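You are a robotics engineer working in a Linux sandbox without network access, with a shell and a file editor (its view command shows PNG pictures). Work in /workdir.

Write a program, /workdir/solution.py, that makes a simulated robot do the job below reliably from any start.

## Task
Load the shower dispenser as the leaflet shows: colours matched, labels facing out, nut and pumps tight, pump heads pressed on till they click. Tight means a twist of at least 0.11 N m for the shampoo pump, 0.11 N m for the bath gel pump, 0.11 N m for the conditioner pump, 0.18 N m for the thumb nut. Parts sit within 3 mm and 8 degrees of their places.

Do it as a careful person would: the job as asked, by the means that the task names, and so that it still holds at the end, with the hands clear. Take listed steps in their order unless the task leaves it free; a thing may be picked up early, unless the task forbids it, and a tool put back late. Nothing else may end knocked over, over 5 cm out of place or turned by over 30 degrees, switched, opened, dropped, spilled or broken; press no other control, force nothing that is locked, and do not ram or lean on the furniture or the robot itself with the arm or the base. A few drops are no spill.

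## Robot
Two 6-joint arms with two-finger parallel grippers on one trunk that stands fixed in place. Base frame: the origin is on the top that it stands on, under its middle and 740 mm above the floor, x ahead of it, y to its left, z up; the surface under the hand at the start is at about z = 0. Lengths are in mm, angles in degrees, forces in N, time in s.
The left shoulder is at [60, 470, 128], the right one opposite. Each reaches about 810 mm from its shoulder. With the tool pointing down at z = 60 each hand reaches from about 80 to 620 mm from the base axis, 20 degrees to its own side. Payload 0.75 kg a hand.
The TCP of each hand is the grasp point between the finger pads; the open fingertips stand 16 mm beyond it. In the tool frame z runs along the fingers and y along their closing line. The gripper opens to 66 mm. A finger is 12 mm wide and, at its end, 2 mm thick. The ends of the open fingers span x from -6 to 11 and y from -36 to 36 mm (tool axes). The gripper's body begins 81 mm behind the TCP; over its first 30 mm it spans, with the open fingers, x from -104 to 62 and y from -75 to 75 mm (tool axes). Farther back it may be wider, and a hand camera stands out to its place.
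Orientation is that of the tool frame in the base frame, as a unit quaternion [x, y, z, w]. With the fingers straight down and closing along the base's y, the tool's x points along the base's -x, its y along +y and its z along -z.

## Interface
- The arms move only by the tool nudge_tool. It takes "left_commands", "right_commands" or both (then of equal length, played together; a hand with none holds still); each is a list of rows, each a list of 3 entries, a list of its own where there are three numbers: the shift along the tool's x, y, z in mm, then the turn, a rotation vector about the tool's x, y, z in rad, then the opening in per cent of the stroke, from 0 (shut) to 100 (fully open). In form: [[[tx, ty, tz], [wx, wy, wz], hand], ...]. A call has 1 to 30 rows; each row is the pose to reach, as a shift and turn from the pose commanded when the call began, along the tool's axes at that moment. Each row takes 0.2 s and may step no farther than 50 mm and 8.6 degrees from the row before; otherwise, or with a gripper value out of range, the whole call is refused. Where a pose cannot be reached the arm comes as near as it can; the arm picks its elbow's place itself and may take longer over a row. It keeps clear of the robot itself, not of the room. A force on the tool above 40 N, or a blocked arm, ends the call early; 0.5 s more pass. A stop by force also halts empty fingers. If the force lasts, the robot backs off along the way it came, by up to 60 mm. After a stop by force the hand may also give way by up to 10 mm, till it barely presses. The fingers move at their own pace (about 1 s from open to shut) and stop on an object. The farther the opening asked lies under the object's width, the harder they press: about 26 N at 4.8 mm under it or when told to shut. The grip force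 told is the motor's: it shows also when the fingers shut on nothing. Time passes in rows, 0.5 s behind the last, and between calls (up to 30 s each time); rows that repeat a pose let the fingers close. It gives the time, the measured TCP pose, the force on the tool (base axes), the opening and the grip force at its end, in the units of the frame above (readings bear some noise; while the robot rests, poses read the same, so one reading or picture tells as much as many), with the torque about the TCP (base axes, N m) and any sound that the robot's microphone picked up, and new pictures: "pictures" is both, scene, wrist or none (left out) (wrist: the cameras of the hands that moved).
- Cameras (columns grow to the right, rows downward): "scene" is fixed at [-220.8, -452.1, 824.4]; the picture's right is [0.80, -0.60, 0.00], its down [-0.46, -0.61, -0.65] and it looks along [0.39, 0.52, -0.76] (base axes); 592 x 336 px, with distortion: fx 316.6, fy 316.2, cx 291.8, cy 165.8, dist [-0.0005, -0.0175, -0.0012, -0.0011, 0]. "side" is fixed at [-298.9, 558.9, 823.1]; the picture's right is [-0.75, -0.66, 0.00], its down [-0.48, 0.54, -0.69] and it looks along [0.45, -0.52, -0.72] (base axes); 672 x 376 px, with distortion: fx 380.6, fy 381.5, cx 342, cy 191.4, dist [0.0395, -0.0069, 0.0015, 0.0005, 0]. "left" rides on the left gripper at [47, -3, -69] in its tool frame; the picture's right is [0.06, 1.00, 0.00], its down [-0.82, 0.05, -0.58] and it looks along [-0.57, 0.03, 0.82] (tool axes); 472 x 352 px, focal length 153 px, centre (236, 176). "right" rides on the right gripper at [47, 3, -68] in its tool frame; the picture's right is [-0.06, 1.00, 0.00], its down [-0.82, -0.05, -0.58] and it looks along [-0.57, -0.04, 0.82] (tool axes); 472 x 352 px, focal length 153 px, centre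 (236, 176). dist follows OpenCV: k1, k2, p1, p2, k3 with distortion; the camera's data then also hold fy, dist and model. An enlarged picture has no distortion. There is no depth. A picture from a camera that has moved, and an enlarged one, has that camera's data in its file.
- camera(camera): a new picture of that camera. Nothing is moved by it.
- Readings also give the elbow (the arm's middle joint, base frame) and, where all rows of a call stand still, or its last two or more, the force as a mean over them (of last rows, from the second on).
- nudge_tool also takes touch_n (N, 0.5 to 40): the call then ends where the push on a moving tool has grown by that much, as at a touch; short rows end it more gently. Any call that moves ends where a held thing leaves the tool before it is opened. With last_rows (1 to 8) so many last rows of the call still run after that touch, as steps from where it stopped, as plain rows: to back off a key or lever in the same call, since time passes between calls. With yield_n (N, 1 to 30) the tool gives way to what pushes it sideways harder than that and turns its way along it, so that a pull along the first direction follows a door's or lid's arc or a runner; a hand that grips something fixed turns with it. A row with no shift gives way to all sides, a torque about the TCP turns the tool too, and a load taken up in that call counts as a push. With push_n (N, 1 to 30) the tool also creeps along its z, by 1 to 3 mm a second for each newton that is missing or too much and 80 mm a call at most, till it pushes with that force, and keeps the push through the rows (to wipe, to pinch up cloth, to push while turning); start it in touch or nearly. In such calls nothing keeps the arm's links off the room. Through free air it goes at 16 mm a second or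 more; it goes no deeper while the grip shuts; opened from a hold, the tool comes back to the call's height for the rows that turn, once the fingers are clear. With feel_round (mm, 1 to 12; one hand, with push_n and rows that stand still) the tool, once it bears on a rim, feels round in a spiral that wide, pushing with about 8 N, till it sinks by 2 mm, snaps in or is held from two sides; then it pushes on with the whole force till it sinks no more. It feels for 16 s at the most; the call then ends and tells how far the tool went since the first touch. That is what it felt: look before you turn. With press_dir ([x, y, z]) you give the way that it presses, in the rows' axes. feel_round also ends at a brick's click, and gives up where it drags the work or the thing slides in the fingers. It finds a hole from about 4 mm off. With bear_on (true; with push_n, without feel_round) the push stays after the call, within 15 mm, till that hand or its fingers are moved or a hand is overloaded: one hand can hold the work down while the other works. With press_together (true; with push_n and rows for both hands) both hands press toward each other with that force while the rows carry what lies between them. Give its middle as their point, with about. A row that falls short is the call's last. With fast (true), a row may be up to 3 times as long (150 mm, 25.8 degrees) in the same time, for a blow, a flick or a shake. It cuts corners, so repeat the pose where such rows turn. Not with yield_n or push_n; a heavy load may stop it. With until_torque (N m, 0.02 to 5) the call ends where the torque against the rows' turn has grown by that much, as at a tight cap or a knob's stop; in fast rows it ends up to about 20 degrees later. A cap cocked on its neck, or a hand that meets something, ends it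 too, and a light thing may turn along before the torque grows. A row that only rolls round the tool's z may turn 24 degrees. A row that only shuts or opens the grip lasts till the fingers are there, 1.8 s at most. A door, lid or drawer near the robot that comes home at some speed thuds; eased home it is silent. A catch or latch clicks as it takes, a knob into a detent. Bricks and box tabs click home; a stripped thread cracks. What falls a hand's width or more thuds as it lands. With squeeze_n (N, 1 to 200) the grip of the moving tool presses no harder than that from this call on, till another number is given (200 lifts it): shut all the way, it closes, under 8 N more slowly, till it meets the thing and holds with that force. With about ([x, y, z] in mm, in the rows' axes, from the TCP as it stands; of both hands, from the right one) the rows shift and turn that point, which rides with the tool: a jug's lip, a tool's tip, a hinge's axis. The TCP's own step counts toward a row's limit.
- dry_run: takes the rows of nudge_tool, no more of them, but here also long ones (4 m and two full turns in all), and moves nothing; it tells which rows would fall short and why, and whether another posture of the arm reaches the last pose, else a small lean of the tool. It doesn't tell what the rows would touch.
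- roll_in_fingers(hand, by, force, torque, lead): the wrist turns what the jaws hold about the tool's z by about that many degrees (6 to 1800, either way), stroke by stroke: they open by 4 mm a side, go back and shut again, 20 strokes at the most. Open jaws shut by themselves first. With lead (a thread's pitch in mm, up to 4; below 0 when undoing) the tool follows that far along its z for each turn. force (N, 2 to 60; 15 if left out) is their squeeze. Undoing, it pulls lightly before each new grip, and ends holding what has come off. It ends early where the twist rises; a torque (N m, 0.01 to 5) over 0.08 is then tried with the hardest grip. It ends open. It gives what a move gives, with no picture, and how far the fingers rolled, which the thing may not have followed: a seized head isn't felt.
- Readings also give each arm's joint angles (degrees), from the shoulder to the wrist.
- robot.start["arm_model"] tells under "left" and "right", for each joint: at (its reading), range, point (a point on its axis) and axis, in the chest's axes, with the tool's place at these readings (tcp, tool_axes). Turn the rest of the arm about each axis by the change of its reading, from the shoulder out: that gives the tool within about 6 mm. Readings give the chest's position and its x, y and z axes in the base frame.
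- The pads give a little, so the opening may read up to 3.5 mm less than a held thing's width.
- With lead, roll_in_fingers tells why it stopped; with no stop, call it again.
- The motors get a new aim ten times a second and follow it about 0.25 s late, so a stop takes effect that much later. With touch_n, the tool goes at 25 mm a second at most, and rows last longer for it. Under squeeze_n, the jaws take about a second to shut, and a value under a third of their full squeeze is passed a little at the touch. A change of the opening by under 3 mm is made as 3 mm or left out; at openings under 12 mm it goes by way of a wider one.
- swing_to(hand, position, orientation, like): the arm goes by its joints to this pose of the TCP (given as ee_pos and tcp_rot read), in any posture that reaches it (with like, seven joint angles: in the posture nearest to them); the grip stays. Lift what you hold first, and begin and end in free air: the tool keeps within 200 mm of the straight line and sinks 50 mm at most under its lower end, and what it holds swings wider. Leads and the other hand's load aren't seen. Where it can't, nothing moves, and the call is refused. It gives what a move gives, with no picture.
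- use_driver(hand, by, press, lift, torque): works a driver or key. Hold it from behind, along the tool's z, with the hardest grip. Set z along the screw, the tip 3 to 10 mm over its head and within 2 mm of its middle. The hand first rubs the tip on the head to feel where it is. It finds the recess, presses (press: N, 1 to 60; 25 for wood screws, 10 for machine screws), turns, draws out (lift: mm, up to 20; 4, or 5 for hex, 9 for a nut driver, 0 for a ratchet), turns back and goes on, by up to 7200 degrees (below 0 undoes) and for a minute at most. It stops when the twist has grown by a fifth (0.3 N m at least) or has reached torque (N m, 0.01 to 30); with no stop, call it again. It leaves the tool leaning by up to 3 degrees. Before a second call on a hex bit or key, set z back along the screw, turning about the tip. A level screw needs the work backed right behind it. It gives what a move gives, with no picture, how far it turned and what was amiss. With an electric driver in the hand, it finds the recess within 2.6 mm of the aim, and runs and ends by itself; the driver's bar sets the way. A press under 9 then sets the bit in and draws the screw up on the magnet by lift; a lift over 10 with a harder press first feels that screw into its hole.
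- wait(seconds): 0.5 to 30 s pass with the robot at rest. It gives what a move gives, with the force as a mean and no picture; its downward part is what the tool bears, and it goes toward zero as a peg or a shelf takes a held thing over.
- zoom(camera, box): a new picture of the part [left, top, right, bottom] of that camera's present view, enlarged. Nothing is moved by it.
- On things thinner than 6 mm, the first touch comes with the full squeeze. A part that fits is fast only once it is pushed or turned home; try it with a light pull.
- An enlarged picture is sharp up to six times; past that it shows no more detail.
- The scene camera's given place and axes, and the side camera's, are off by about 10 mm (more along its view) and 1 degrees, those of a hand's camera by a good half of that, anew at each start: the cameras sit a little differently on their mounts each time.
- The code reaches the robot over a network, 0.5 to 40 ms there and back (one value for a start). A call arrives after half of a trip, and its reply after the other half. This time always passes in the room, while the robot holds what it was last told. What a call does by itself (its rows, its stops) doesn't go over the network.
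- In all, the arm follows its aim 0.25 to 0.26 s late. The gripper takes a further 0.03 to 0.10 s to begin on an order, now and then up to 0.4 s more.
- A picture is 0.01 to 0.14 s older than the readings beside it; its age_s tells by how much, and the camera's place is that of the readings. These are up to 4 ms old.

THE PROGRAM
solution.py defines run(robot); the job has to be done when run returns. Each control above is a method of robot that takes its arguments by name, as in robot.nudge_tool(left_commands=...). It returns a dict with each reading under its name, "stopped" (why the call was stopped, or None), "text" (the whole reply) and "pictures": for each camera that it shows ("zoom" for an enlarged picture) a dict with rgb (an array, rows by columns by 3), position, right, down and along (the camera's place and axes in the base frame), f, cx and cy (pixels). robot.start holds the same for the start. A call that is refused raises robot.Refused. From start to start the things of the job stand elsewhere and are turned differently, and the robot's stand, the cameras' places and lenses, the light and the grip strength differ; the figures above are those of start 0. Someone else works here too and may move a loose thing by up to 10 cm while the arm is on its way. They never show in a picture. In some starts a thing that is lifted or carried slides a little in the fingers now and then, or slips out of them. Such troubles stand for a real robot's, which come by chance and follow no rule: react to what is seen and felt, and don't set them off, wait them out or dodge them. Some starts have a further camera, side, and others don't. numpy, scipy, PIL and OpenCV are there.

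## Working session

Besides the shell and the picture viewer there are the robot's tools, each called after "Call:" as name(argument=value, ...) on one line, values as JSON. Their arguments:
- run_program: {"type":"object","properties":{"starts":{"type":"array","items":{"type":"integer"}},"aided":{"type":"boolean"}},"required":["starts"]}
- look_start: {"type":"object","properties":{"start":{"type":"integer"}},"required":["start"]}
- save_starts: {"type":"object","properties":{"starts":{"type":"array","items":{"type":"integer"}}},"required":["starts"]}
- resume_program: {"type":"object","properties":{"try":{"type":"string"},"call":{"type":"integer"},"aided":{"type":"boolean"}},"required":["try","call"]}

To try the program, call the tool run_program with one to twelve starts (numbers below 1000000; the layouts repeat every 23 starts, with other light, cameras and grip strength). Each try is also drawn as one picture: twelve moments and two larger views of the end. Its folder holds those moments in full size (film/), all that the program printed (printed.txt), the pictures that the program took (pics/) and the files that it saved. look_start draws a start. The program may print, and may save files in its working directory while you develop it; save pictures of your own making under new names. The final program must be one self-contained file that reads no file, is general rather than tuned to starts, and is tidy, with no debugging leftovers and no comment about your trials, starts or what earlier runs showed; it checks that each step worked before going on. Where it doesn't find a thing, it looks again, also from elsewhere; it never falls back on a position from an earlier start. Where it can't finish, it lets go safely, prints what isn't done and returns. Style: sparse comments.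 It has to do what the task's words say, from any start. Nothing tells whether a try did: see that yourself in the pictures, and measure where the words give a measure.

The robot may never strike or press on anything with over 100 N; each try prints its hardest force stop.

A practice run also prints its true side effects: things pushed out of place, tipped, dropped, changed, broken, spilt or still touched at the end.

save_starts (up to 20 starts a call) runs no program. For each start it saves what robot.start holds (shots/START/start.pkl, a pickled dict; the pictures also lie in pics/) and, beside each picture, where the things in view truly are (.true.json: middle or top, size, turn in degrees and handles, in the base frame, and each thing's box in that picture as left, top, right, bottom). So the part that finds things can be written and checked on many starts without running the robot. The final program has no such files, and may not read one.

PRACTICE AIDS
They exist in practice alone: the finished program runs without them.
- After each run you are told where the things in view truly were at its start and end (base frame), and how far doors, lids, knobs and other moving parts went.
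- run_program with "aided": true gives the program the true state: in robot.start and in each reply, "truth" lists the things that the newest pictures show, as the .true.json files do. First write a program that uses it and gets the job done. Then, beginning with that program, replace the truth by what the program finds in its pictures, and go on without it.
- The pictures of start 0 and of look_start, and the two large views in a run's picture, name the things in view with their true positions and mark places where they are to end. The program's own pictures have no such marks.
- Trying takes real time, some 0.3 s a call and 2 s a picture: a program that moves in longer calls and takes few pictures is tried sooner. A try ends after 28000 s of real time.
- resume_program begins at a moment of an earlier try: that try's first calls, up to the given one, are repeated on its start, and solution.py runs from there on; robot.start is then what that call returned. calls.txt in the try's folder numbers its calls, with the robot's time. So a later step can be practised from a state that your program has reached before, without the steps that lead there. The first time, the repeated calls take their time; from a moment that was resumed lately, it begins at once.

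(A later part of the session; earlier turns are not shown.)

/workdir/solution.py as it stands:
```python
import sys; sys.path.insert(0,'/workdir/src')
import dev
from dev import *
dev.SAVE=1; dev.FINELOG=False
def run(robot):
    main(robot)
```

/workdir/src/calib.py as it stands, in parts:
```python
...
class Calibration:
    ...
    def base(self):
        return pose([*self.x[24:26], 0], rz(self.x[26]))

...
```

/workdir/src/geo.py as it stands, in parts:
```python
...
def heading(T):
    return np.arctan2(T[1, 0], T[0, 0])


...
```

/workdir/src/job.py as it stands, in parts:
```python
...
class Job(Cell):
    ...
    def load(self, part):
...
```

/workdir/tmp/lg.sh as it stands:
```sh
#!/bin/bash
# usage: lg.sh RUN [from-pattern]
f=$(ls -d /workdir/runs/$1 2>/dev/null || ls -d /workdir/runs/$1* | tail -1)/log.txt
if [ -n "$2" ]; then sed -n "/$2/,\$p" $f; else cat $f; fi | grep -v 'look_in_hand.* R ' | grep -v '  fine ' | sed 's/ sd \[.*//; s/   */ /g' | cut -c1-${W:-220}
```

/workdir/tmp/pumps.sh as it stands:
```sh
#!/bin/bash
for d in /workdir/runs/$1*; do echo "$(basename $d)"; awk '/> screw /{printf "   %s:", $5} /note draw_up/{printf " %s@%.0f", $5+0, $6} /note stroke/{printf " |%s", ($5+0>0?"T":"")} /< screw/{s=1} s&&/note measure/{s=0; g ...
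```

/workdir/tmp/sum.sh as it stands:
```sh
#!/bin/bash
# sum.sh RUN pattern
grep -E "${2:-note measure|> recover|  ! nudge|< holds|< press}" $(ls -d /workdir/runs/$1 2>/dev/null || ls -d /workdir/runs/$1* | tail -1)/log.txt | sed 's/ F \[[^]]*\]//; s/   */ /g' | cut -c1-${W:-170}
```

```bash
cd /workdir; tmp/pumps.sh 042; W=190 tmp/lg.sh 042_start10 "> do nut" | head -60
```

```text
042_start1
   nut: | | | | | | | 0@-50 1@-67 2@-48 |T  h=-0.24
   shampoo: | | | 0@143 1@137 2@126 |T  h=0.39
   bath: | | | 0@128 1@127 2@110 |T  h=0.87
   conditioner: | | | 0@139 1@142 2@141 |T  h=0.63
042_start10
042_start3
   nut: | | | | | | | 0@-9 1@4 2@-7 |T  h=0.03
   shampoo: | | | 0@128 1@126 2@120 |T  h=0.05
   bath: | | | 0@118 1@131 2@125 |T  h=0.55
042_start4
   nut: | | | | | | | 0@16 1@25 2@14 |T  h=-0.23
   shampoo: | | | 0@129 1@127 2@126 |T  h=0.33
   bath: | | | 0@118 1@127 2@125 |T  h=0.61
   conditioner: | | | 0@114 1@91 2@110 3@114 4@91 5@119 6@113 7@91 | 0@-132 1@-154 2@-79 3@-76 4@-88 |T  h=0.46
042_start5
   nut: | | | | | | | 0@1 1@-5 2@-2 |T  h=-1.25
   shampoo: | | | 0@108 1@92 2@70 3@118 4@96 5@139 6@138 7@121 |T  h=0.65
   bath: | | | 0@118 1@96 2@145 3@139 4@117 5@145 6@139 7@116 | 0@-122 1@-139 2@-61 3@-77 4@-93 5@-65 6@-81 7@-103 | 0@-122 1@-144 2@-65 3@-71 4@-92 5@-69 6@-75 7@-72 |T  h=2.09
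   bath: 0@-126 1@-148 2@-134 3@-126 4@-147 5@-164 6@-164 |T  h=1.05
   conditioner: | | | 0@143 1@127 2@140 |T  h=0.39
042_start7
   nut: | | | | | | | 0@36 1@44 2@44 |T  h=0.28
   shampoo: | | | 0@-121 1@118 2@131 3@115 |T  h=0.53
   bath: | | | 0@134 1@111 2@144 3@121 4@99 5@142 6@120 7@98 | 0@-128 1@-150 2@-80 3@-102 4@-123 5@-84 6@-107 7@-129 | 0@-131 1@-153 2@-164 3@-165 |T  h=1.55
   conditioner: | | | 0@119 1@137 2@141 3@140 |T  h=0.31
 315 219.2 > do nut
 315 219.2 > load nut
 315 219.2 > bring nut
 315 219.2 > inspect nut
 318 224.7 < go right T([ 290. -450. 320.] y180 l180) q[ 5. -22. 94. -0. 108. 5.]
 321 229.3 < go left T([349.1 7. 135. ] y121 l180) q[58. 43. 43. -0. 95. -1.]
 322 229.3 fit#117 look brass R 0.99 n303 [-0.6 -1.0 2.4 | -0.2 -0.1 8.8]
 323 229.3 fit#118 look brass 0.99 n303 [-0.1 -0.1 0.3 | -0.0 -0.0 -0.4]
 325 229.3 < plan_to_seat {8.2, left, {T([-2.3 -0.6 18. ] y15 l180), 26.4, 8, T([0. 0. 0.] y0 l0)}, T([ 87.6 -47.3 118.5] y165 l0)}
 325 229.3 > take left nut {T([-2.3 -0.6 18. ] y15 l180), 26.4, 8, T([0. 0. 0.] y0 l0)}
 328 233.0 < go left T([319. 40.4 60.2] y115 l180) q[59. 33. 74. -0. 73. -6.]
 329 233.0 fit#119 look brass 0.84 n363 [-0.5 1.0 0.2 | -0.1 -0.2 0.8]
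 330 233.9 < settle True [0.6 -0.2 -1.9 | 0.0 0.1 0.2]
 331 233.9 fit#120 look brass 0.85 n382 [0.1 0.1 -0.6 | -0.0 -0.0 -0.4]
 334 236.4 < settle True [0.4 -1.0 0.6 | -0.3 -0.1 0.1]
 335 236.4 fit#121 look brass 0.80 n455 [0.1 -0.2 0.1 | -0.1 -0.1 -0.1]
 337 238.0 < settle True [0.2 0.4 0.3 | 0.1 -0.1 -0.0]
 338 239.4 < set_opening 0.0 -> 25.4 29N
 340 240.7 fit#122 look_in_hand brass 0.82 n361 [0.2 -0.6 -0.1 | 0.6 0.0 -0.1]
 342 243.7 ! nudge_tool stopped in row 9 (left hand): the held thing left the tool; the commanded pose is now the ['heard: thud']
 342 243.7 > recover nut the left arm was stopped: stopped in row 9 (left hand): the held thing left the tool; the 
 343 244.4 < set_opening 0.0 -> 0.0 24N
 344 245.6 < set_opening 34.4 -> 33.9 0N
 345 246.8 > load nut
 345 246.8 > bring nut
 345 246.8 > inspect nut
 349 252.3 < go left T([290. 450. 320.] y180 l180) q[ 5. -22. 94. 0. 108. 5.]
 352 257.1 < go right T([226.3 3.3 140. ] y-136 l180) q[71. 30. 63. 0. 87. 27.]
 353 257.1 fit#124 look brass R 0.82 n301 [-2.8 7.3 2.1 | 0.2 -0.0 0.6]
 354 257.1 fit#125 look brass 0.84 n301 [-0.0 -0.0 0.4 | 0.0 0.0 0.5]
 354 257.1 < plan_to_seat None
 354 257.1 > relay nut
 354 257.1 < relay False
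 356 257.1 < plan_to_seat {37.0, right, {T([-0.4 -0.2 18.3] y-150 l160), 26.4, 8, T([0. 0. 0.] y0 l0)}, T([ 87.6 -47.3 118.5] y-30 l0)}
 356 257.1 > take right nut {T([-0.4 -0.2 18.3] y-150 l160), 26.4, 8, T([0. 0. 0.] y0 l0)}
 359 266.9 < go right T([186.7 -15.9 60.8] y-12 l160) q[ 66. 30. 82. 20. 73. -109.]
 360 266.9 fit#126 look brass 0.45 n411 [0.1 0.4 2.3 | 0.2 0.3 0.4]
 360 266.9 > recover nut the nut is not where it was
 361 267.7 < set_opening 41.9 -> 41.9 0N
 362 269.1 > load nut
 362 269.1 > bring nut
 365 274.8 < go right T([231.6 -11.2 255. ] y-166 l180) q[ 70. 32. 38. -0. 110. 55.]
 369 277.2 < go right T([146.2 14.2 238.9] y177 l165) q[ 86. 28. 49. -15. 102. 85.]
 373 281.5 < go right T([281.2 -10.4 225. ] y-88 l180) q[ 64. 36. 37. -0. 107. -28.]
 374 281.5 < spot nut T([185.2 -16.1 0.6] y-29 l0)
 374 281.5 > inspect nut
 377 284.8 < go right T([222.2 10.6 140.6] y-135 l180) q[72. 32. 61. -0. 88. 27.]
 378 284.8 fit#127 look brass R 0.80 n305 [1.1 0.6 1.1 | 0.1 -0.0 -2.7]
 379 284.8 fit#128 look brass 0.78 n306 [-0.0 -0.1 0.2 | 0.0 0.0 0.1]
 379 284.8 < plan_to_seat None
 379 284.8 > relay nut
 379 284.8 < relay False
 381 284.8 < plan_to_seat {35.6, right, {T([ 0.3 0.3 18.3] y45 l160), 26.4, 8, T([0. 0. 0.] y0 l0)}, T([ 87.6 -47.3 118.5] y135 l0)}
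 381 284.8 > take right nut {T([ 0.3 0.3 18.3] y45 l160), 26.4, 8, T([0. 0. 0.] y0 l0)}
 384 296.9 < go right T([186.8 -15.5 60.3] y14 l160) q[ 68. 35. 73. 16. 84. -130.]
 385 296.9 fit#129 look brass 0.32 n419 [0.0 0.2 2.2 | 0.2 0.4 -1.6]
 385 296.9 > recover nut the nut is not where it was
 386 297.7 < set_opening 41.9 -> 41.9 0N
 387 299.1 > load nut
 387 299.1 > bring nut
```

```bash
cd /workdir; W=190 tmp/lg.sh 042_start3 "> do conditioner pump" | grep -v -E "< settle|fit#.* home|look_in_hand" | head -120
```

```text
 960 779.5 > do conditioner pump
 960 779.5 > load conditioner pump
 960 779.5 > bring conditioner pump
 960 779.5 > inspect conditioner pump
 963 784.3 < go right T([ 257.9 -289.4 272.7] y-137 l180) q[ 42. -17. 99. 0. 98. -1.]
 964 784.3 fit#274 look pink R 0.87 n348 [-0.1 0.7 -0.5 | 0.1 -0.1 -3.3]
 965 784.3 fit#275 look pink 0.88 n352 [0.0 0.0 -0.1 | 0.0 -0.0 0.1]
 967 784.3 < plan_to_seat {9.3, right, {T([ 2.1 -1.2 19.5] y150 l180), 31, 9, T([0. 0. 0.] y0 l0)}, T([ 164.2 -110.6 118.4] y104 l0)}
 967 784.3 > take right conditioner pump {T([ 2.1 -1.2 19.5] y150 l180), 31, 9, T([0. 0. 0.] y0 l0)}
 970 788.7 < go right T([ 222.3 -316.8 172.2] y-131 l180) q[ 43. -25. 125. 0. 80. -6.]
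 971 788.7 fit#276 look pink 0.83 n480 [0.8 -0.1 0.4 | 0.1 -0.2 0.1]
 973 789.6 fit#277 look pink 0.88 n491 [0.1 -0.0 0.1 | -0.0 0.1 0.2]
 975 790.6 fit#278 look pink 0.94 n468 [0.1 -0.1 0.2 | 0.0 -0.0 0.1]
 978 793.5 < set_opening 0.0 -> 29.2 33N
 983 798.5 < go right T([ 164.8 -108.6 274.1] y-106 l180) q[ 74. 4. 76. -0. 100. -1.]
 983 798.5 > line_up right (108, 24, 3) [0. 0. 0.]
 986 798.5 < home miss [-1.9 -1.6 -133.5 | 0.6 0.3 0.4] hold T([ 2.2 -0. 20.1] y150 l180) op 29.2
 992 802.1 < home miss [-0.9 -0.3 -122.5 | -0.2 0.3 0.5] hold T([ 2.1 -0. 20.1] y150 l180) op 29.2
 996 805.4 < home miss [0.7 1.2 -40.2 | -0.3 -0.2 0.3] hold T([ 2.1 0. 20. ] y150 l180) op 29.2
1000 807.5 < home miss [0.6 0.6 -38.5 | -0.2 -0.2 -0.1] hold T([ 2.2 0. 20. ] y150 l180) op 29.2
1009 813.6 < home miss [-0.3 -0.3 -19.9 | -1.1 0.3 0.3] hold T([ 2. 0. 20.] y150 l179) op 29.2
1009 813.6 > slide_in right T([ 164.5 -109.3 139.1] y-104 l179)
1010 816.4 note slide_in 11.85 14.35 tq -0.03 tw 0.01 F [-0.3, 0.8, 8.4] [160.0, -111.0, 100.0] [30.0, 169.0] 27.0 1
1011 817.3 note slide_in 8.1 9.23 tq -0.01 tw 0.05 F [2.0, 6.0, 6.5] [160.0, -111.0, 95.0] [25.0, 164.0] 28.0 0
1011 817.3 < slide_in True
1011 817.3 > let_go right 45
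1013 819.0 < set_opening 39.0 -> 39.3 0N
1014 820.1 > check right conditioner pump 9.6 2.2
1014 820.1 > measure right conditioner pump 9.6
1016 820.1 fit#305 view None 0.82 n993 [1.5 -0.6 0.9 | -0.2 0.1 1.0]
1016 820.1 fit#306 view None R 0.82 n994 [1.5 -0.6 0.9 | -0.3 0.1 1.0]
1019 824.9 < go right T([ 131.8 -113.2 255.7] y-180 l150) q[ 95. -1. 90. -30. 92. 94.]
1021 824.9 fit#307 view None 0.74 n1303 [1.0 -1.9 -0.4 | 0.1 -0.3 0.8]
1021 824.9 fit#308 view None R 0.74 n1288 [1.0 -2.0 -0.4 | 0.1 -0.4 0.9]
1021 824.9 fit#309 measure pink 0.71 n751 [0.3 2.9 0.3 | 0.4 -0.4 0.0]
1021 824.9 fit#310 measure pink R 0.70 n750 [0.3 2.9 0.2 | 0.3 -0.4 0.0]
1021 824.9 note measure 0.71 [0.31 2.9 9.94] [ 0.37 -0.38 0. ] tq 0.09 tw 0.00 F [0.0, 1.2, -4.8] [160.0, -110.0, 95.0] [26.0, 164.0] 28.0 0
1021 824.9 > recover conditioner pump the conditioner pump is not on its seat
1022 827.1 < set_opening 66.0 -> 66.0 0N
1023 828.3 > load conditioner pump
1023 828.3 > bring conditioner pump
1023 828.3 > inspect conditioner pump
1026 831.9 < go right T([178.9 -63.9 287.8] y-106 l180) q[ 74. 15. 58. 0. 107. -1.]
1027 831.9 fit#311 look pink R 0.87 n353 [1.0 -0.6 -0.3 | -0.3 0.2 1.1]
1028 831.9 fit#312 look pink 0.86 n357 [-0.0 -0.0 0.0 | -0.1 0.1 -0.2]
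1028 831.9 < plan_to_seat None
1030 831.9 < plan_to_seat {34.2, right, {T([-0. -6.9 16.7] y90 l147), 31, 9, T([0. 0. 0.] y0 l0)}, T([ 162.5 -111.4 118.4] y-121 l0)}
1030 831.9 > take right conditioner pump {T([-0. -6.9 16.7] y90 l147), 31, 9, T([0. 0. 0.] y0 l0)}
1033 842.8 < go right T([ 163.8 -116.1 184.8] y90 l147) q[ 67. -16. 121. 18. 45. 147.]
1034 842.8 fit#313 look pink 0.91 n454 [-0.0 -0.5 -0.1 | 0.1 0.1 0.1]
1036 843.7 fit#314 look pink 0.95 n514 [0.3 -0.1 -0.4 | 0.0 -0.0 -0.4]
1038 844.8 fit#315 look pink 0.98 n594 [0.2 -0.4 0.6 | 0.0 -0.0 -0.1]
1041 847.4 < set_opening 0.0 -> 29.9 33N
1047 858.4 < go right T([ 157.1 -108.3 271.5] y-31 l148) q[ 89. 12. 73. -29. 110. -67.]
1047 858.4 > line_up right (108, 24, 3) [0. 0. 0.]
1050 858.4 < home miss [1.0 -1.8 -135.0 | 2.2 1.7 -0.2] hold T([-4.8 -0. 16.1] y89 l150) op 29.2
1055 860.6 < home miss [-0.2 0.5 -123.9 | 0.0 -0.5 -0.2] hold T([-4.8 -0. 16.1] y89 l150) op 29.2
1061 865.0 < home miss [2.2 -0.4 -38.1 | 0.3 0.2 1.3] hold T([-4.8 -0. 16. ] y89 l150) op 29.2
1070 871.0 < home miss [-0.0 0.1 -38.8 | -0.6 0.2 -0.3] hold T([-4.8 -0. 16.1] y89 l150) op 29.2
1082 879.2 < home miss [-0.0 -0.6 -18.3 | -0.1 0.4 0.0] hold T([-4.8 -0. 16. ] y90 l150) op 29.2
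1082 879.2 > slide_in right T([ 160.3 -111.3 134.2] y-30 l150)
1083 881.4 note slide_in 11.85 15.57 tq -0.12 tw -0.01 F [0.0, 7.0, 5.1] [160.0, -112.0, 100.0] [31.0, 170.0] 252.0 1
1084 882.4 note slide_in 8.1 9.63 tq -0.16 tw 0.10 F [-0.1, 8.1, 8.7] [160.0, -111.0, 95.0] [25.0, 164.0] 253.0 0
1084 882.4 < slide_in True
1084 882.4 > let_go right 45
1086 884.0 < set_opening 39.0 -> 39.3 0N
1087 885.2 > check right conditioner pump 9.6 2.2
1087 885.2 > measure right conditioner pump 9.6
1089 885.2 fit#341 view None 0.94 n489 [1.4 -1.7 0.1 | 0.5 0.1 1.1]
1093 891.9 < go right T([ 131.8 -113.2 255.7] y-180 l150) q[ 94. -1. 91. -30. 92. 93.]
1095 891.9 fit#342 view None 0.72 n1294 [0.9 -1.9 -0.4 | 0.1 -0.2 0.7]
1095 891.9 fit#343 view None R 0.72 n1280 [0.9 -2.1 -0.4 | 0.1 -0.4 0.9]
1095 891.9 fit#344 measure pink 0.55 n761 [0.2 3.0 1.4 | -1.2 0.1 -0.0]
1095 891.9 fit#345 measure pink R 0.63 n748 [0.3 3.4 0.4 | -0.7 -0.2 0.0]
1095 891.9 note measure 0.63 [0.31 3.4 9.99] [-0.65 -0.22 0.01] tq 0.17 tw 0.03 F [-0.5, 9.6, 2.4] [161.0, -110.0, 95.0] [26.0, 164.0] 253.0 0
1095 891.9 > recover conditioner pump the conditioner pump is not on its seat
1096 894.0 < set_opening 66.0 -> 66.0 0N
1097 895.2 > load conditioner pump
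1097 895.2 > bring conditioner pump
1097 895.2 > inspect conditioner pump
1100 898.8 < go right T([179. -62.8 287.8] y-106 l180) q[ 74. 16. 57. 0. 107. -1.]
1101 898.8 fit#346 look pink R 0.86 n352 [1.1 -1.4 -0.0 | 0.4 0.1 3.8]
1102 898.8 fit#347 look pink 0.86 n356 [-0.0 0.0 0.0 | 0.1 0.0 -0.3]
1102 898.8 < plan_to_seat None
1104 898.8 < plan_to_seat {36.7, right, {T([-0. -2.4 19.5] y90 l180), 31, 9, T([0. 0. 0.] y0 l0)}, T([ 162.5 -111.4 118.4] y164 l0)}
1104 898.8 > take right conditioner pump {T([-0. -2.4 19.5] y90 l180), 31, 9, T([0. 0. 0.] y0 l0)}
1107 908.9 < go right T([ 164. -111.6 187.9] y93 l180) q[ 74. 3. 94. -0. 83. 161.]
1108 908.9 fit#348 look pink 0.83 n481 [0.0 -0.9 0.1 | 0.1 0.1 1.4]
1110 909.7 fit#349 look pink 0.81 n490 [0.0 -0.1 -0.0 | 0.0 0.0 1.8]
1112 910.8 fit#350 look pink 0.86 n461 [0.3 -0.1 0.1 | -0.0 -0.0 0.5]
1116 914.4 < set_opening 0.0 -> 29.8 33N
1121 922.5 < go right T([ 162.7 -110.4 274.2] y-106 l179) q[74. 3. 77. -1. 99. -0.]
1121 922.5 > line_up right (108, 24, 3) [0. 0. 0.]
1124 922.5 < home miss [-0.9 -1.9 -133.3 | 0.8 0.7 0.5] hold T([ 1.2 0. 19.9] y90 l179) op 29.6
1128 924.7 < home miss [0.4 0.2 -122.9 | 0.3 0.1 0.0] hold T([ 1.2 0.1 19.8] y90 l179) op 29.6
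1133 928.8 < home miss [0.7 0.8 -38.4 | -0.6 -0.1 0.8] hold T([ 1.2 0. 19.8] y90 l179) op 29.6
1137 931.0 < home miss [0.4 0.4 -38.4 | -0.7 -0.0 -0.2] hold T([ 1.2 -0. 19.8] y90 l179) op 29.6
1149 939.4 < home miss [-0.3 -0.8 -18.5 | -0.4 0.2 0.1] hold T([ 1.2 0. 19.7] y90 l180) op 29.6
1160 946.8 < home miss [-0.6 -0.7 -18.5 | -0.5 0.2 0.0] hold T([ 1.2 0. 19.7] y90 l180) op 29.6
1171 954.2 < home miss [-0.3 -0.6 -18.4 | -0.4 0.2 0.1] hold T([ 1.2 0. 19.7] y90 l180) op 29.6
1171 954.2 > slide_in right T([ 164.4 -111. 138.2] y-104 l180)
1172 956.6 note slide_in 11.85 15.23 tq -0.02 tw -0.01 F [2.1, 4.3, 9.6] [160.0, -112.0, 100.0] [31.0, 169.0] 69.0 1
1173 957.5 note slide_in 8.1 10.04 tq -0.03 tw 0.03 F [2.0, 5.8, 12.6] [160.0, -111.0, 95.0] [25.0, 164.0] 68.0 0
1173 957.5 < slide_in True
1173 957.5 > let_go right 45
1175 959.2 < set_opening 39.0 -> 39.4 0N
1176 960.3 > check right conditioner pump 9.6 2.2
1176 960.3 > measure right conditioner pump 9.6
1178 960.3 fit#387 view None 0.76 n1019 [1.3 -0.6 1.3 | -0.2 0.0 1.0]
1178 960.3 fit#388 view None R 0.78 n1017 [1.4 -0.7 1.4 | -0.2 0.0 1.0]
1181 965.2 < go right T([ 131.3 -113.7 255.7] y-180 l150) q[ 95. -1. 91. -30. 92. 94.]
1183 965.2 fit#389 view None 0.75 n1282 [0.6 -2.0 -0.3 | 0.2 -0.3 0.6]
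1183 965.2 fit#390 view None R 0.71 n1281 [1.2 -2.2 -0.2 | 0.1 -0.1 1.1]
1183 965.2 fit#391 measure pink 0.69 n724 [0.9 3.4 -0.5 | 0.1 -0.3 0.0]
1183 965.2 fit#392 measure pink R 0.68 n711 [0.9 3.4 -0.6 | 0.1 -0.2 0.0]
1183 965.2 note measure 0.69 [0.85 3.39 9.08] [ 0.12 -0.26 0. ] tq 0.14 tw 0.02 F [0.8, 0.9, -4.8] [160.0, -111.0, 95.0] [26.0, 164.0] 68.0 0
1183 965.2 > recover conditioner pump the conditioner pump is not on its seat
1184 967.5 < set_opening 66.0 -> 66.0 0N
1185 968.6 > load conditioner pump
1185 968.6 > bring conditioner pump
```

```bash
cd /workdir; tmp/sum.sh 042_start3 "note measure" | head -16; W=190 tmp/lg.sh 042_start3 "> do conditioner pump" | grep -E "fit#.* home" | head -20; python - <<'E'
import sys,pickle; sys.path[:0]=['src']
from job import *
np.set_printoptions(suppress=True,precision=1)
for s in 3,1,4,5,7:
  import glob
  j,n=pickle.load(open(sorted(glob.glob(f'runs/042_start{s}/ck_pump_orange.pkl'))[0],'rb'))
  print(s,j.calib.base[:2,3],round(deg(heading(j.calib.base)),2),[(p.name[:4]+p.sort[0],p.fitted[:2,3]-[0,j.pocket.get(p.tint,0)]) for p in j.parts.values() if p.fitted is not None])
E
```

```text
 181 145.3 note measure 0.8 [ 0.76 -1.5 -0.7 ] [-1.03 -0.23 -0.84] tq -0.01 tw -0.03 [160.0, -110.0, 71.0] [8.0, 134.0] 0.0 0
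 254 190.0 note measure 0.84 [-0.31 0.44 0.56] [-0.04 0.01 0.11] tq -0.05 tw -0.01 [159.0, -49.0, 71.0] [8.0, 134.0] 0.0 0
 304 222.0 note measure 0.93 [-0.05 0.49 0.42] [-0.11 0.01 -0.15] tq -0.08 tw -0.02 [160.0, 11.0, 71.0] [8.0, 134.0] 0.0 0
 393 280.2 note measure 0.96 [-0.02 1.49 0.29] [-0.01 0.23 -0.27] tq -0.04 tw 0.00 [182.0, -48.0, 116.0] [113.0, 118.0] 0.0 0
 448 319.1 note measure 0.75 [0.26 0.02 6.01] [ 0.91 -0.18 -0.01] tq -0.06 tw -0.02 [212.0, -50.0, 132.0] [124.0, 139.0] -16.0 0
 573 453.9 note measure 0.78 [ 0.23 -0.05 0.03] [ 0.65 -0.37 0. ] tq -0.01 tw -0.04 [212.0, -50.0, 126.0] [118.0, 133.0] -35.0 0
 635 496.2 note measure 0.88 [ 0.55 -0.03 9.94] [0.28 0.11 0. ] tq 0.18 tw 0.04 [160.0, 10.0, 95.0] [26.0, 164.0] 34.0 0
 755 604.6 note measure 0.77 [1.78 1.2 0.05] [0.06 0.73 0. ] tq 0.17 tw -0.03 [161.0, 11.0, 85.0] [16.0, 154.0] -33.0 0
 838 664.2 note measure 0.88 [ 0.21 0.23 10.2 ] [-0.05 0.03 0. ] tq 0.04 tw 0.01 [160.0, -49.0, 95.0] [26.0, 164.0] 34.0 0
 960 779.5 note measure 0.91 [1.52 1.21 0.55] [-0.4 -0.11 0. ] tq -0.14 tw -0.02 [161.0, -49.0, 85.0] [16.0, 154.0] -38.0 0
1021 824.9 note measure 0.71 [0.31 2.9 9.94] [ 0.37 -0.38 0. ] tq 0.09 tw 0.00 [160.0, -110.0, 95.0] [26.0, 164.0] 28.0 0
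1095 891.9 note measure 0.63 [0.31 3.4 9.99] [-0.65 -0.22 0.01] tq 0.17 tw 0.03 [161.0, -110.0, 95.0] [26.0, 164.0] 253.0 0
1183 965.2 note measure 0.69 [0.85 3.39 9.08] [ 0.12 -0.26 0. ] tq 0.14 tw 0.02 [160.0, -111.0, 95.0] [26.0, 164.0] 68.0 0
1281 1038.3 note measure 0.66 [0.88 3.24 9.26] [ 0.11 -0.23 0. ] tq 0.08 tw 0.06 [161.0, -111.0, 95.0] [26.0, 164.0] 59.0 0
 986 798.5 fit#282 home None 0.87 n1152 [0.7 -0.7 1.3 | 0.3 0.3 0.3]
 986 798.5 fit#283 home None R 0.86 n1152 [0.7 -0.7 1.3 | 0.3 0.3 0.3]
 986 798.5 fit#284 home pink 0.73 n161 [-1.5 -0.5 0.0 | 0.0 0.0 -0.0]
 992 802.1 fit#287 home None 0.86 n1111 [-0.1 -0.1 0.2 | 0.0 -0.0 0.1]
 992 802.1 fit#288 home None R 0.86 n1110 [-0.1 -0.1 0.2 | 0.0 -0.0 0.1]
 992 802.1 fit#289 home pink 0.70 n168 [-0.2 -0.3 0.0 | -0.0 0.0 -0.2]
 996 805.4 fit#292 home None 0.86 n762 [0.7 0.6 -0.6 | -0.5 -0.1 0.4]
 996 805.4 fit#293 home None R 0.86 n762 [0.7 0.7 -0.6 | -0.5 -0.1 0.4]
 996 805.4 fit#294 home pink 0.78 n69 [-0.0 -0.0 0.0 | 0.0 0.0 0.5]
1000 807.5 fit#297 home None 0.85 n769 [0.1 -0.0 0.1 | 0.0 0.0 0.0]
1000 807.5 fit#298 home None R 0.85 n768 [0.1 -0.0 0.1 | 0.0 0.0 0.0]
1000 807.5 fit#299 home pink 0.83 n70 [-0.1 -0.3 0.0 | -0.0 0.0 0.5]
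1009 813.6 fit#302 home None 0.85 n693 [-0.0 0.1 -0.2 | -0.1 0.0 0.1]
1009 813.6 fit#303 home None R 0.85 n694 [-0.0 0.1 -0.2 | -0.1 0.0 0.1]
1009 813.6 fit#304 home pink 0.89 n57 [0.1 1.6 -0.0 | 0.0 0.0 -0.1]
1050 858.4 fit#320 home None 0.96 n229 [-0.5 -0.7 0.7 | 0.3 -0.3 0.1]
1050 858.4 fit#321 home pink 0.00 n0 [0.0 0.0 0.0 | 0.0 0.0 0.0]
1055 860.6 fit#324 home None 0.99 n265 [-0.2 0.0 0.1 | 0.0 -0.3 -0.2]
1055 860.6 fit#325 home pink 0.00 n0 [0.0 0.0 0.0 | 0.0 0.0 0.0]
1061 865.0 fit#328 home None 0.87 n423 [2.1 -0.8 -1.1 | 0.0 0.5 1.2]
3 [164.1 -49.1] -0.62 [('shamb', array([-0.5,  0.2])), ('bathb', array([-0.4,  0.6])), ('condb', array([ 0.8, -1.5])), ('shamp', array([1.4, 1.4])), ('bathp', array([1.2, 1.8])), ('yokey', array([0.1, 1.3])), ('nutn', array([52.2, -0. ]))]
1 [160.2 -50.1] -0.35 [('shamb', array([ 0.6, -0.4])), ('bathb', array([ 0.4, -0.1])), ('condb', array([ 1.8, -1. ])), ('shamp', array([ 0.7, -0.4])), ('bathp', array([ 0.6, -0.6])), ('yokey', array([1.1, 0.4])), ('nutn', array([53. , -0.6]))]
4 [156.1 -50.8] -0.12 [('shamb', array([-0.3, -0.1])), ('bathb', array([-0. ,  0.1])), ('condb', array([ 0.6, -0.4])), ('shamp', array([1. , 0.7])), ('bathp', array([1.1, 0.8])), ('yokey', array([0.1, 0.3])), ('nutn', array([52.7, -0.6]))]
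5 [159.5  50.8] 0.05 [('shamb', array([0.9, 0.3])), ('bathb', array([1.1, 0.8])), ('condb', array([ 0.9, -0. ])), ('shamp', array([ 0.7, -0. ])), ('bathp', array([ 0.4, -0.3])), ('yokey', array([ 1.5, -0.2])), ('nutn', array([53.5, -0.7]))]
7 [164.8 -47.3] 0.39 [('shamb', array([ 0.4, -0.8])), ('bathb', array([ 1.1, -0.8])), ('condb', array([ 1.1, -1. ])), ('shamp', array([ 0.1, -0.7])), ('bathp', array([ 0.7, -1. ])), ('yokey', array([ 1.6, -1.3])), ('nutn', array([52.4, -0.1]))]
```

```bash
cd /workdir; W=150 tmp/lg.sh 042_start7 "> screw bath gel pump" | head -130 | sed 's/\[160.*//' | grep -v fit# | awk '{printf "%s\n",$0}' | cut -c1-110
```

```text
 855 679.3 > screw bath gel pump
 858 682.6 < go right T([165.9 -48.1 193.5] y-104 l180) q[76. 15. 77. -0. 88. -0.]
 863 685.0 < go right T([165.9 -48.1 160.5] y-104 l180) q[76. 16. 82. -0. 82. -0.]
 866 686.7 < settle True [0.3 0.8 1.4 | 0.3 0.2 0.1]
 870 689.8 < settle True [-0.5 -0.0 -0.3 | 0.4 0.1 0.1]
 871 690.5 < set_opening 39.0 -> 37.9 0N
 874 694.0 < set_opening 0.0 -> 29.8 28N
 876 698.2 note stroke 0.0 294.15 tq 0.03 tw 0.10 F [0.3, 1.7, -0.2] 
 878 699.9 < set_opening 39.0 -> 39.8 0N
 881 704.8 < set_opening 0.0 -> 29.2 28N
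 883 709.8 note stroke 0.0 588.37 tq 0.04 tw 0.12 F [-0.6, -0.4, 0.1] 
 885 711.4 < set_opening 39.0 -> 39.1 0N
 888 716.4 < set_opening 0.0 -> 28.9 28N
 890 720.6 note stroke 0.0 882.46 tq 0.05 tw 0.11 F [-0.8, -2.7, -0.3] 
 892 722.2 < set_opening 39.0 -> 39.0 0N
 895 727.3 < set_opening 0.0 -> 29.5 28N
 895 727.3 > draw_up right bath gel pump
 897 728.8 note bear -129.97 tq 0.0 tw 0.05 F [1.2, 9.1, 8.1]
 898 729.5 note bear -124.97 tq 0.0 tw 0.02 F [2.4, 10.4, 8.0]
 899 730.2 note bear -119.97 tq 0.05 tw 0.05 F [1.1, 10.8, 8.1]
 900 730.9 note bear -114.97 tq 0.03 tw 0.02 F [1.4, 11.9, 7.6]
 901 731.6 note bear -109.97 tq 0.05 tw 0.07 F [1.4, 10.9, 8.1]
 902 732.3 note bear -104.97 tq 0.0 tw 0.07 F [1.9, 10.5, 7.8]
 903 733.0 note bear -99.97 tq 0.02 tw 0.08 F [0.0, 6.2, 6.4]
 904 733.7 note bear -94.97 tq 0.03 tw 0.07 F [0.8, 6.1, 6.8]
 905 734.4 note bear -89.97 tq 0.0 tw 0.08 F [-0.2, 7.6, 5.8]
 906 735.1 note bear -84.97 tq 0.08 tw 0.10 F [0.5, 7.3, 5.7]
 907 735.9 note bear -79.97 tq 0.01 tw 0.04 F [-0.8, 3.1, 5.1]
 908 736.5 note bear -74.97 tq 0.01 tw 0.07 F [-0.9, 3.5, 4.1]
 909 737.3 note bear -69.97 tq 0.04 tw 0.02 F [-1.1, 3.2, 4.0]
 910 738.0 note bear -64.97 tq 0.02 tw 0.07 F [-0.9, 2.3, 3.9]
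 911 738.7 note bear -59.97 tq 0.02 tw 0.06 F [-0.8, 2.3, 5.0]
 912 739.5 note bear -54.97 tq 0.08 tw 0.08 F [-0.3, 5.1, 5.8]
 913 740.2 note bear -49.97 tq 0.03 tw 0.04 F [0.4, 8.8, 9.1]
 914 740.9 note bear -44.97 tq 0.05 tw 0.05 F [0.9, 9.5, 8.9]
 915 741.6 note bear -39.97 tq -0.02 tw 0.05 F [0.3, 3.8, 4.2]
 916 742.3 note bear -34.97 tq 0.01 tw 0.03 F [1.5, 8.9, 9.1]
 917 743.0 note bear -29.97 tq 0.06 tw 0.09 F [0.5, 10.0, 8.7]
 918 743.8 note bear -24.97 tq 0.04 tw 0.03 F [-1.1, 4.3, 4.8]
 919 744.5 note bear -19.97 tq 0.07 tw 0.08 F [1.4, 11.1, 10.0]
 920 745.2 note bear -14.97 tq 0.03 tw 0.06 F [0.1, 4.6, 5.4]
 921 745.9 note bear -9.97 tq 0.06 tw 0.06 F [1.3, 11.5, 9.8]
 922 746.6 note bear -4.97 tq 0.04 tw 0.05 F [0.6, 9.6, 10.2]
 923 747.3 note bear 0.03 tq 0.03 tw 0.07 F [0.9, 10.1, 10.3]
 924 748.0 note bear 5.03 tq 0.03 tw 0.05 F [-0.2, 3.9, 5.4]
 925 748.7 note bear 10.03 tq 0.05 tw 0.02 F [0.8, 8.2, 7.1]
 926 749.4 note bear 15.03 tq 0.06 tw 0.07 F [-1.0, 5.3, 5.5]
 927 750.1 note bear 20.03 tq 0.05 tw 0.11 F [-0.9, 3.7, 4.5]
 928 750.9 note bear 25.03 tq 0.03 tw 0.09 F [-0.6, 4.2, 4.9]
 929 751.6 note bear 30.03 tq 0.08 tw 0.09 F [-0.6, 4.5, 5.0]
 930 752.3 note bear 35.03 tq 0.07 tw 0.09 F [-0.4, 4.8, 4.7]
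 931 753.0 note bear 40.03 tq 0.03 tw 0.05 F [-1.2, 5.5, 3.3]
 932 753.7 note bear 45.03 tq 0.03 tw 0.04 F [-0.8, 5.5, 4.5]
 933 754.4 note bear 50.03 tq 0.06 tw 0.06 F [-1.7, 4.8, 5.1]
 934 755.1 note bear 55.03 tq 0.03 tw 0.08 F [-0.8, 4.5, 4.4]
 935 755.9 note bear 60.03 tq 0.03 tw 0.05 F [-0.7, 4.6, 4.2]
 936 756.6 note bear 65.03 tq 0.02 tw 0.11 F [0.1, 8.9, 5.7]
 937 757.3 note bear 70.03 tq 0.0 tw 0.08 F [-0.6, 7.6, 3.9]
 938 758.0 note bear 75.03 tq 0.02 tw 0.09 F [-0.7, 8.2, 3.0]
 939 758.7 note bear 80.03 tq 0.07 tw 0.09 F [0.0, 8.2, 3.3]
 940 759.4 note bear 85.03 tq 0.05 tw 0.09 F [-1.1, 2.7, -0.5]
 941 760.1 note bear 90.03 tq 0.02 tw 0.06 F [0.5, 9.7, 6.5]
 942 760.8 note bear 95.03 tq 0.05 tw 0.10 F [0.5, 12.1, 6.1]
 943 761.5 note bear 100.03 tq 0.06 tw 0.06 F [-1.3, 5.8, 0.2]
 944 762.2 note bear 105.03 tq 0.06 tw 0.11 F [-0.9, 5.6, 0.2]
 945 763.0 note bear 110.03 tq 0.07 tw 0.08 F [-0.7, 5.0, 0.7]
 946 763.7 note bear 115.03 tq 0.09 tw 0.08 F [-0.1, 5.6, 0.3]
 947 764.4 note bear 120.03 tq 0.1 tw 0.11 F [-1.2, 5.3, 0.0]
 948 765.1 note bear 125.03 tq 0.12 tw 0.18 F [1.6, 10.1, 5.1]
 949 765.9 note bear 130.03 tq 0.15 tw 0.19 F [3.4, 13.3, 6.0]
 950 766.6 note bear 135.03 tq 0.29 tw 0.24 F [1.4, 10.5, 0.7]
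 950 766.6 note draw_up 0.0 133.51 tq 0.29 tw 0.24 F [1.4, 10.5, 0.7] 
 953 768.9 note bear 113.38 tq 0.41 tw 0.41 F [-6.0, -10.2, 0.4]
 953 768.9 note draw_up 1.0 110.75 tq 0.41 tw 0.41 F [-6.0, -10.2, 0.4] [161.0, -49.0, 85.0] [16.0, 154.0] -50
 956 771.5 note bear 91.1 tq 0.03 tw 0.04 F [4.6, -1.3, 8.6]
 957 772.3 note bear 96.1 tq 0.08 tw 0.12 F [2.7, -7.7, 0.2]
 958 773.0 note bear 101.1 tq 0.01 tw 0.01 F [2.9, -7.9, -0.2]
 959 773.7 note bear 106.1 tq 0.09 tw 0.12 F [3.2, -8.0, 0.3]
 960 774.4 note bear 111.1 tq -0.03 tw 0.07 F [2.2, -8.2, 0.1]
 961 775.1 note bear 116.1 tq 0.05 tw 0.07 F [1.4, -14.1, -0.3]
 962 776.0 note bear 121.1 tq 0.09 tw 0.06 F [3.3, -8.8, -0.4]
 963 776.8 note bear 126.1 tq 0.03 tw 0.08 F [5.2, -1.0, 5.3]
 964 777.5 note bear 131.1 tq 0.05 tw 0.07 F [3.6, -9.4, 0.3]
 965 778.2 note bear 136.1 tq 0.1 tw 0.07 F [3.2, -8.4, 0.3]
 966 778.9 note bear 141.1 tq 0.16 tw 0.18 F [4.0, -8.5, -0.8]
 967 779.6 note bear 146.1 tq 0.29 tw 0.33 F [3.6, -7.7, -0.4]
 967 779.6 note draw_up 2.0 144.01 tq 0.29 tw 0.33 F [3.6, -7.7, -0.4] [161.0, -49.0, 85.0] [16.0, 154.0] -83.
 970 781.9 note bear 123.79 tq 0.37 tw 0.37 F [0.6, 8.7, 3.0]
 970 781.9 note draw_up 3.0 121.41 tq 0.37 tw 0.37 F [0.6, 8.7, 3.0] [161.0, -51.0, 85.0] [16.0, 154.0] -61.0 
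 973 784.3 note bear 101.72 tq 0.36 tw 0.40 F [-8.2, -16.3, -0.4]
 973 784.3 note draw_up 4.0 99.19 tq 0.36 tw 0.40 F [-8.2, -16.3, -0.4] [161.0, -50.0, 85.0] [16.0, 155.0] -40
 976 786.6 note bear 79.22 tq 0.06 tw 0.10 F [1.3, -16.1, 0.3]
 977 787.3 note bear 84.22 tq 0.06 tw 0.08 F [2.0, -13.4, 0.2]
 978 788.0 note bear 89.22 tq 0.05 tw 0.05 F [2.6, -10.0, -0.1]
 979 788.7 note bear 94.22 tq 0.07 tw 0.07 F [2.4, -10.3, 0.2]
 980 789.5 note bear 99.22 tq 0.04 tw 0.10 F [4.2, -4.5, 1.5]
 981 790.4 note bear 104.22 tq 0.05 tw 0.10 F [2.9, -8.2, -0.7]
 982 791.1 note bear 109.22 tq 0.11 tw 0.09 F [3.0, -6.6, 0.5]
 983 791.8 note bear 114.22 tq 0.04 tw 0.05 F [2.3, -11.5, -0.4]
 984 792.6 note bear 119.22 tq 0.04 tw 0.10 F [2.4, -10.3, 0.1]
 985 793.3 note bear 124.22 tq 0.02 tw 0.02 F [3.4, -4.0, 1.3]
 986 794.0 note bear 129.22 tq 0.08 tw 0.14 F [3.5, -4.1, 2.2]
 987 794.7 note bear 134.22 tq 0.04 tw 0.06 F [4.1, -4.3, 0.8]
 988 795.4 note bear 139.22 tq 0.13 tw 0.19 F [5.3, -4.3, 1.9]
 989 796.1 note bear 144.22 tq 0.3 tw 0.30 F [2.8, -10.5, 0.1]
 989 796.1 note draw_up 5.0 142.29 tq 0.3 tw 0.30 F [2.8, -10.5, 0.1] [161.0, -49.0, 85.0] [16.0, 154.0] -83.0
 992 798.5 note bear 122.42 tq 0.45 tw 0.40 F [2.3, 11.8, 7.4]
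 992 798.5 note draw_up 6.0 119.88 tq 0.45 tw 0.40 F [2.3, 11.8, 7.4] [161.0, -51.0, 85.0] [16.0, 154.0] -60.0
 995 800.8 note bear 100.14 tq 0.34 tw 0.38 F [-7.1, -15.3, -0.6]
 995 800.8 note draw_up 7.0 97.75 tq 0.34 tw 0.38 F [-7.1, -15.3, -0.6] [161.0, -50.0, 85.0] [16.0, 155.0] -38
 996 801.7 < draw_up False
 996 801.7 note stroke 0.0 1090.74 tq -0.06 tw -0.09 F [-7.0, -13.6, 0.7] [161.0, -49.0, 86.0] [16.0, 155.0] -
 998 803.6 < set_opening 39.0 -> 39.1 0N
1001 807.7 < set_opening 0.0 -> 29.2 28N
1001 807.7 > draw_up right bath gel pump
1003 809.1 note bear -129.9 tq 0.0 tw 0.09 F [1.9, 12.3, 10.0]
1004 809.8 note bear -124.9 tq 0.43 tw 0.45 F [0.3, 5.5, 6.9]
1004 809.8 note draw_up 0.0 -127.78 tq 0.43 tw 0.45 F [0.3, 5.5, 6.9] 
1007 812.2 note bear -147.76 tq 0.29 tw 0.32 F [-6.8, -15.1, 0.8]
1007 812.2 note draw_up 1.0 -149.78 tq 0.29 tw 0.32 F [-6.8, -15.1, 0.8] [161.0, -49.0, 86.0] [17.0, 155.0] 3.
1010 814.3 note bear -162.76 tq 0.04 tw 0.11 F [4.0, -6.1, 4.8]
1011 815.0 note bear -157.76 tq 0.05 tw 0.11 F [4.9, -4.8, 4.7]
1012 815.7 note bear -152.76 tq 0.03 tw 0.13 F [5.5, -3.7, 5.9]
1013 816.4 note bear -147.76 tq 0.04 tw 0.08 F [4.1, -4.6, 6.5]
1014 817.1 note bear -142.76 tq 0.05 tw 0.10 F [3.1, -8.6, 4.7]
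1015 817.8 note bear -137.76 tq 0.07 tw 0.10 F [4.2, -8.0, 5.9]
```

```bash
cd /workdir; for r in 039 040 041; do echo "=== $r"; cat runs/${r}_start4/solution.py | tail -32; done; W=140 tmp/lg.sh 041_start4 | head -90
```

```text
=== 039
exec(open('/workdir/tmp/exp_head.py').read())
def run(robot):
    j=begin(robot,'/workdir/runs/037_start4/ck_s897.pkl'); arm=j.active; part=j.parts['pump','orange']
    def tr():
        t=j.robot.truth; return t['bath gel pump']['yaw']+90,t['square bath gel bottle']['yaw']+90
    def test(name,d=(0,0,0),tilt=(0,0),angle=-150,pre=False,sq=None):
        grip=j.screw_grip(arm,part,arm.drift); G2=motion(np.r_[d,rad(tilt),0],grip[:3,3])@grip
        arm.set_opening(39); arm.reset_aim(); arm.rest_at(G2 if pre else grip); arm.roll(angle)
        if sq: arm.send([arm.aim],0,squeeze_n=sq); arm.send([arm.aim]*3)
        else: arm.send([arm.aim],0,squeeze_n=200)
        arm.rest_at(G2); y0=tr(); tw=[]
        for k in range(1,7): arm.roll(angle+5*k); tw.append(arm.twist)
        y1=tr(); F=arm.reply['right_ft_force']; M=arm.reply['right_torque']; st=deg(arm.strain())
        back=(y0[0]-y1[0])%360; back=back if back<180 else 0
        arm.roll(arm.rolled-back-1.0)
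        log(name,np.round(tw,2),y0,y1,'F',F,'M',M,'strain',st,'miss',G(arm.miss(grip)))
    test('plain'); test('down',(0,0,-3.5)); test('up',(0,0,4))
    for d in (4,0,0),(-4,0,0),(0,4,0),(0,-4,0): test('side%s'%(d,),d)
    for t in (1.5,0),(-1.5,0),(0,1.5),(0,-1.5): test('tilt%s'%(t,),tilt=t,pre=True)
    for a in -105,-60,-15,30,75: test('angle%d'%a,angle=a)
    test('soft',sq=10); test('plain')
    arm.roll(-150); arm.set_opening(39); arm.roll(150); arm.set_opening(0); arm.rest_at(shifted(arm.T,2*UP)); arm.roll(-30); part.turned-=180; log('unscrewed 180')
    test('plain'); test('down',(0,0,-3.5))
    for d in (4,0,0),(-4,0,0),(0,4,0),(0,-4,0): test('side%s'%(d,),d)
=== 040
exec(open('/workdir/tmp/exp_head.py').read())
def run(robot):
    j=begin(robot,'/workdir/runs/037_start4/ck_s897.pkl'); arm=j.active; part=j.parts['pump','orange']
    def tr():
        t=j.robot.truth; return t['bath gel pump']['yaw']+90,t['square bath gel bottle']['yaw']+90
    def test(name,d=(0,0,0),tilt=(0,0),angle=-150,pre=False,sq=None):
        grip=j.screw_grip(arm,part,arm.drift); G2=motion(np.r_[d,rad(tilt),0],grip[:3,3])@grip
        arm.set_opening(39); arm.reset_aim(); arm.rest_at(G2 if pre else grip); arm.roll(angle)
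        if sq: arm.send([arm.aim],0,squeeze_n=sq); arm.send([arm.aim]*3)
        else: arm.send([arm.aim],0,squeeze_n=200)
        arm.rest_at(G2); y0=tr(); tw=[]
        for k in range(1,7): arm.roll(angle+5*k); tw.append(arm.twist)
        y1=tr(); F=arm.reply['right_ft_force']; M=arm.reply['right_torque']; st=deg(arm.strain())
        back=(y0[0]-y1[0])%360; back=back if back<180 else 0
        arm.roll(arm.rolled-back-1.0)
        log(name,np.round(tw,2),y0,y1,'F',F,'M',M,'strain',st,'miss',G(arm.miss(grip)))
    for d in (0,-2,0),(0,-8,0),(0,-12,0),(2,0,0),(8,0,0),(12,0,0),(3,-3,0),(8,-8,0),(-6,-6,0),(6,6,0),(0,0,8),(0,6,8): test('side%s'%(d,),d)
    grip=j.screw_grip(arm,part,arm.drift); j.regrip(arm,part,-150); arm.rest_at(shifted(grip,[0,-5,0])); tw=[]
    for k in range(1,31):
        arm.roll(-150+10*k); tw.append((round(arm.twist,2),)+tr())
        if arm.twist>.45: break
    log(' '.join('%.2f:%d/%d'%t for t in tw))
=== 041
exec(open('/workdir/tmp/exp_head.py').read())
def run(robot):
    j=begin(robot,'/workdir/runs/037_start4/ck_s897.pkl'); arm=j.active; part=j.parts['pump','orange']
    def tr():
        t=j.robot.truth; return t['bath gel pump']['yaw']+90,t['square bath gel bottle']['yaw']+90
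    def test(name,f,angle=-150):
        grip=j.regrip(arm,part,angle)
        arm.send([np.r_[arm.lean_on(arm.q,np.array(f))[:5],arm.aim[5]]]); y0=tr(); tw=[]
        for k in range(1,7): arm.roll(angle+5*k); tw.append(arm.twist)
        y1=tr(); F=arm.reply['right_ft_force']; M=arm.reply['right_torque']; st=deg(arm.strain())
        back=(y0[0]-y1[0])%360; back=back if back<180 else 0
        arm.roll(arm.rolled-back-1.0); arm.rest_at(grip)
        log(name,np.round(tw,2),y0,y1,'F',F,'M',M,'strain',st,'miss',G(arm.miss(grip)))
    test('zero',[0,0,0.])
    for F in 4,8:
        for a in range(0,360,45): test('%dN %d'%(F,a),rz(rad(a))@[F,0,0])
 651 610.5 < set_opening 39.0 -> 39.6 0N
 654 615.5 < set_opening 0.0 -> 29.7 24N
 663 622.4 zero [0.17 0.13 0.2 0.28 0.04 0.08] (211.0, -2.0) (183.0, -3.0) F [-0.6, -4.6, 0.0] M [0.24, -0.15, 0.06] strain [ 0.02 0.04 -0.0
 664 623.4 < set_opening 39.0 -> 39.6 0N
 667 626.1 < set_opening 0.0 -> 29.7 24N
 676 633.0 4N 0 [0.1 0.06 0.09 0.08 0.08 0.09] (211.0, 1.0) (182.0, 0.0) F [-3.8, -2.8, -0.6] M [-0.1, 0.0, 0.02] strain [ 0.91 -0.05 0.38 0
 677 634.0 < set_opening 39.0 -> 39.6 0N
 680 636.3 < set_opening 0.0 -> 29.1 24N
 689 643.0 4N 45 [0.16 0.21 0.07 0.1 0.22 0.42] (212.0, 0.0) (187.0, -2.0) F [-4.4, -13.6, -6.4] M [0.14, -0.04, 0.45] strain [ 0.5 -0.08 0.
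 690 644.0 < set_opening 39.0 -> 39.0 0N
 693 646.3 < set_opening 0.0 -> 29.4 24N
 702 653.1 4N 90 [0.17 0.2 0.1 0.18 0.06 0.09] (212.0, 0.0) (183.0, 0.0) F [-1.5, -6.9, -0.8] M [-0.56, -0.12, 0.02] strain [-0.27 -0.02 0.6
 703 654.1 < set_opening 39.0 -> 39.3 0N
 706 656.4 < set_opening 0.0 -> 29.1 24N
 715 663.3 4N 135 [0.2 0.22 0.31 0.27 0.4 0.53] (212.0, 0.0) (191.0, -1.0) F [2.2, -12.7, -5.8] M [-0.07, 0.04, 0.47] strain [-0.84 0.04 0.4
 716 664.2 < set_opening 39.0 -> 39.3 0N
 719 666.5 < set_opening 0.0 -> 29.1 24N
 728 673.3 4N 180 [0.15 0.19 0.18 0.22 0.39 0.46] (212.0, 0.0) (189.0, -3.0) F [2.9, -2.2, -0.3] M [0.38, 0.03, 0.5] strain [-0.9 0. -0.36 -
 729 674.2 < set_opening 39.0 -> 39.0 0N
 732 676.8 < set_opening 0.0 -> 29.1 24N
 741 683.7 4N 225 [0.03 0.04 0.04 0.07 0.07 0.02] (211.0, 0.0) (182.0, 0.0) F [5.4, 15.9, 5.5] M [-0.11, 0.31, 0.01] strain [-0.55 -0.05 -0.
 742 684.6 < set_opening 39.0 -> 39.3 0N
 745 687.0 < set_opening 0.0 -> 29.1 24N
 754 693.7 4N 270 [0.05 0.03 0.08 0.02 0.05 0.1 ] (211.0, 0.0) (182.0, -1.0) F [1.5, 12.3, 2.9] M [0.05, 0.14, 0.02] strain [ 0.26 0. -0.5 0
 755 694.6 < set_opening 39.0 -> 39.3 0N
 758 697.0 < set_opening 0.0 -> 29.1 24N
 767 704.0 4N 315 [0.09 0.1 0.09 0.1 0.07 0.06] (212.0, -1.0) (182.0, -1.0) F [-2.3, 0.5, -0.9] M [0.37, -0.05, 0.06] strain [ 0.8 -0.15 -0.
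 768 704.9 < set_opening 39.0 -> 39.3 0N
 771 707.3 < set_opening 0.0 -> 29.1 24N
 780 714.3 8N 0 [0.15 0.09 0.08 0.11 0.05 0.1 ] (213.0, 0.0) (184.0, -1.0) F [-7.4, -8.8, -7.1] M [0.15, -0.11, 0.06] strain [ 1.65 -0.04 0.
 781 715.2 < set_opening 39.0 -> 39.0 0N
 784 717.6 < set_opening 0.0 -> 29.1 23N
 793 724.7 8N 45 [0.06 0.06 0.06 0.04 0.06 0.02] (214.0, 0.0) (185.0, 0.0) F [-5.5, -11.7, 0.3] M [-0.36, 0.07, 0.02] strain [ 1.13 0.1 0.52
 794 725.6 < set_opening 39.0 -> 39.0 0N
 797 728.0 < set_opening 0.0 -> 29.1 25N
 806 734.8 8N 90 [0.1 0.1 0.09 0.06 0.08 0.08] (215.0, 0.0) (186.0, 0.0) F [-1.0, -10.7, -0.8] M [-0.61, -0.06, 0.04] strain [-0.45 -0.15 0.
 807 735.9 < set_opening 39.0 -> 39.0 0N
 810 738.3 < set_opening 0.0 -> 29.1 24N
 819 745.2 8N 135 [0.07 0.09 0.06 0.06 0.09 0.1 ] (215.0, 0.0) (186.0, 0.0) F [3.0, -8.4, -3.0] M [-0.51, -0.24, 0.1] strain [-1.56 -0.05 0.
 820 746.1 < set_opening 39.0 -> 39.0 0N
 823 748.5 < set_opening 0.0 -> 29.1 24N
 832 755.5 8N 180 [0.06 0.04 0.11 0.11 0.06 0.1 ] (216.0, 0.0) (187.0, 1.0) F [6.4, 5.3, -0.5] M [0.32, -0.07, 0.05] strain [-1.77 0.09 -0.5
 833 756.4 < set_opening 39.0 -> 39.0 0N
 836 758.8 < set_opening 0.0 -> 29.1 24N
 845 765.7 8N 225 [0.06 0.09 0.02 0.03 0.05 0.08] (216.0, 0.0) (186.0, 0.0) F [7.3, 16.3, 5.8] M [-0.07, 0.2, 0.0] strain [-0.92 0.15 -0.82 
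 846 766.6 < set_opening 39.0 -> 39.0 0N
 849 769.0 < set_opening 0.0 -> 29.4 24N
 858 775.9 8N 270 [0.09 0.11 0.04 0.06 0.08 0.08] (217.0, 0.0) (187.0, -1.0) F [1.5, 9.6, 1.0] M [0.56, 0.21, 0.04] strain [ 0.33 0.13 -0.79
 859 776.8 < set_opening 39.0 -> 39.3 0N
 862 779.2 < set_opening 0.0 -> 29.4 24N
 871 786.4 8N 315 [ 0.14 0.14 0.04 0.06 -0. 0.01] (217.0, 0.0) (187.0, -2.0) F [-0.5, 15.8, 4.5] M [0.01, 0.37, -0.01] strain [ 1.48 0.1 -0.
```

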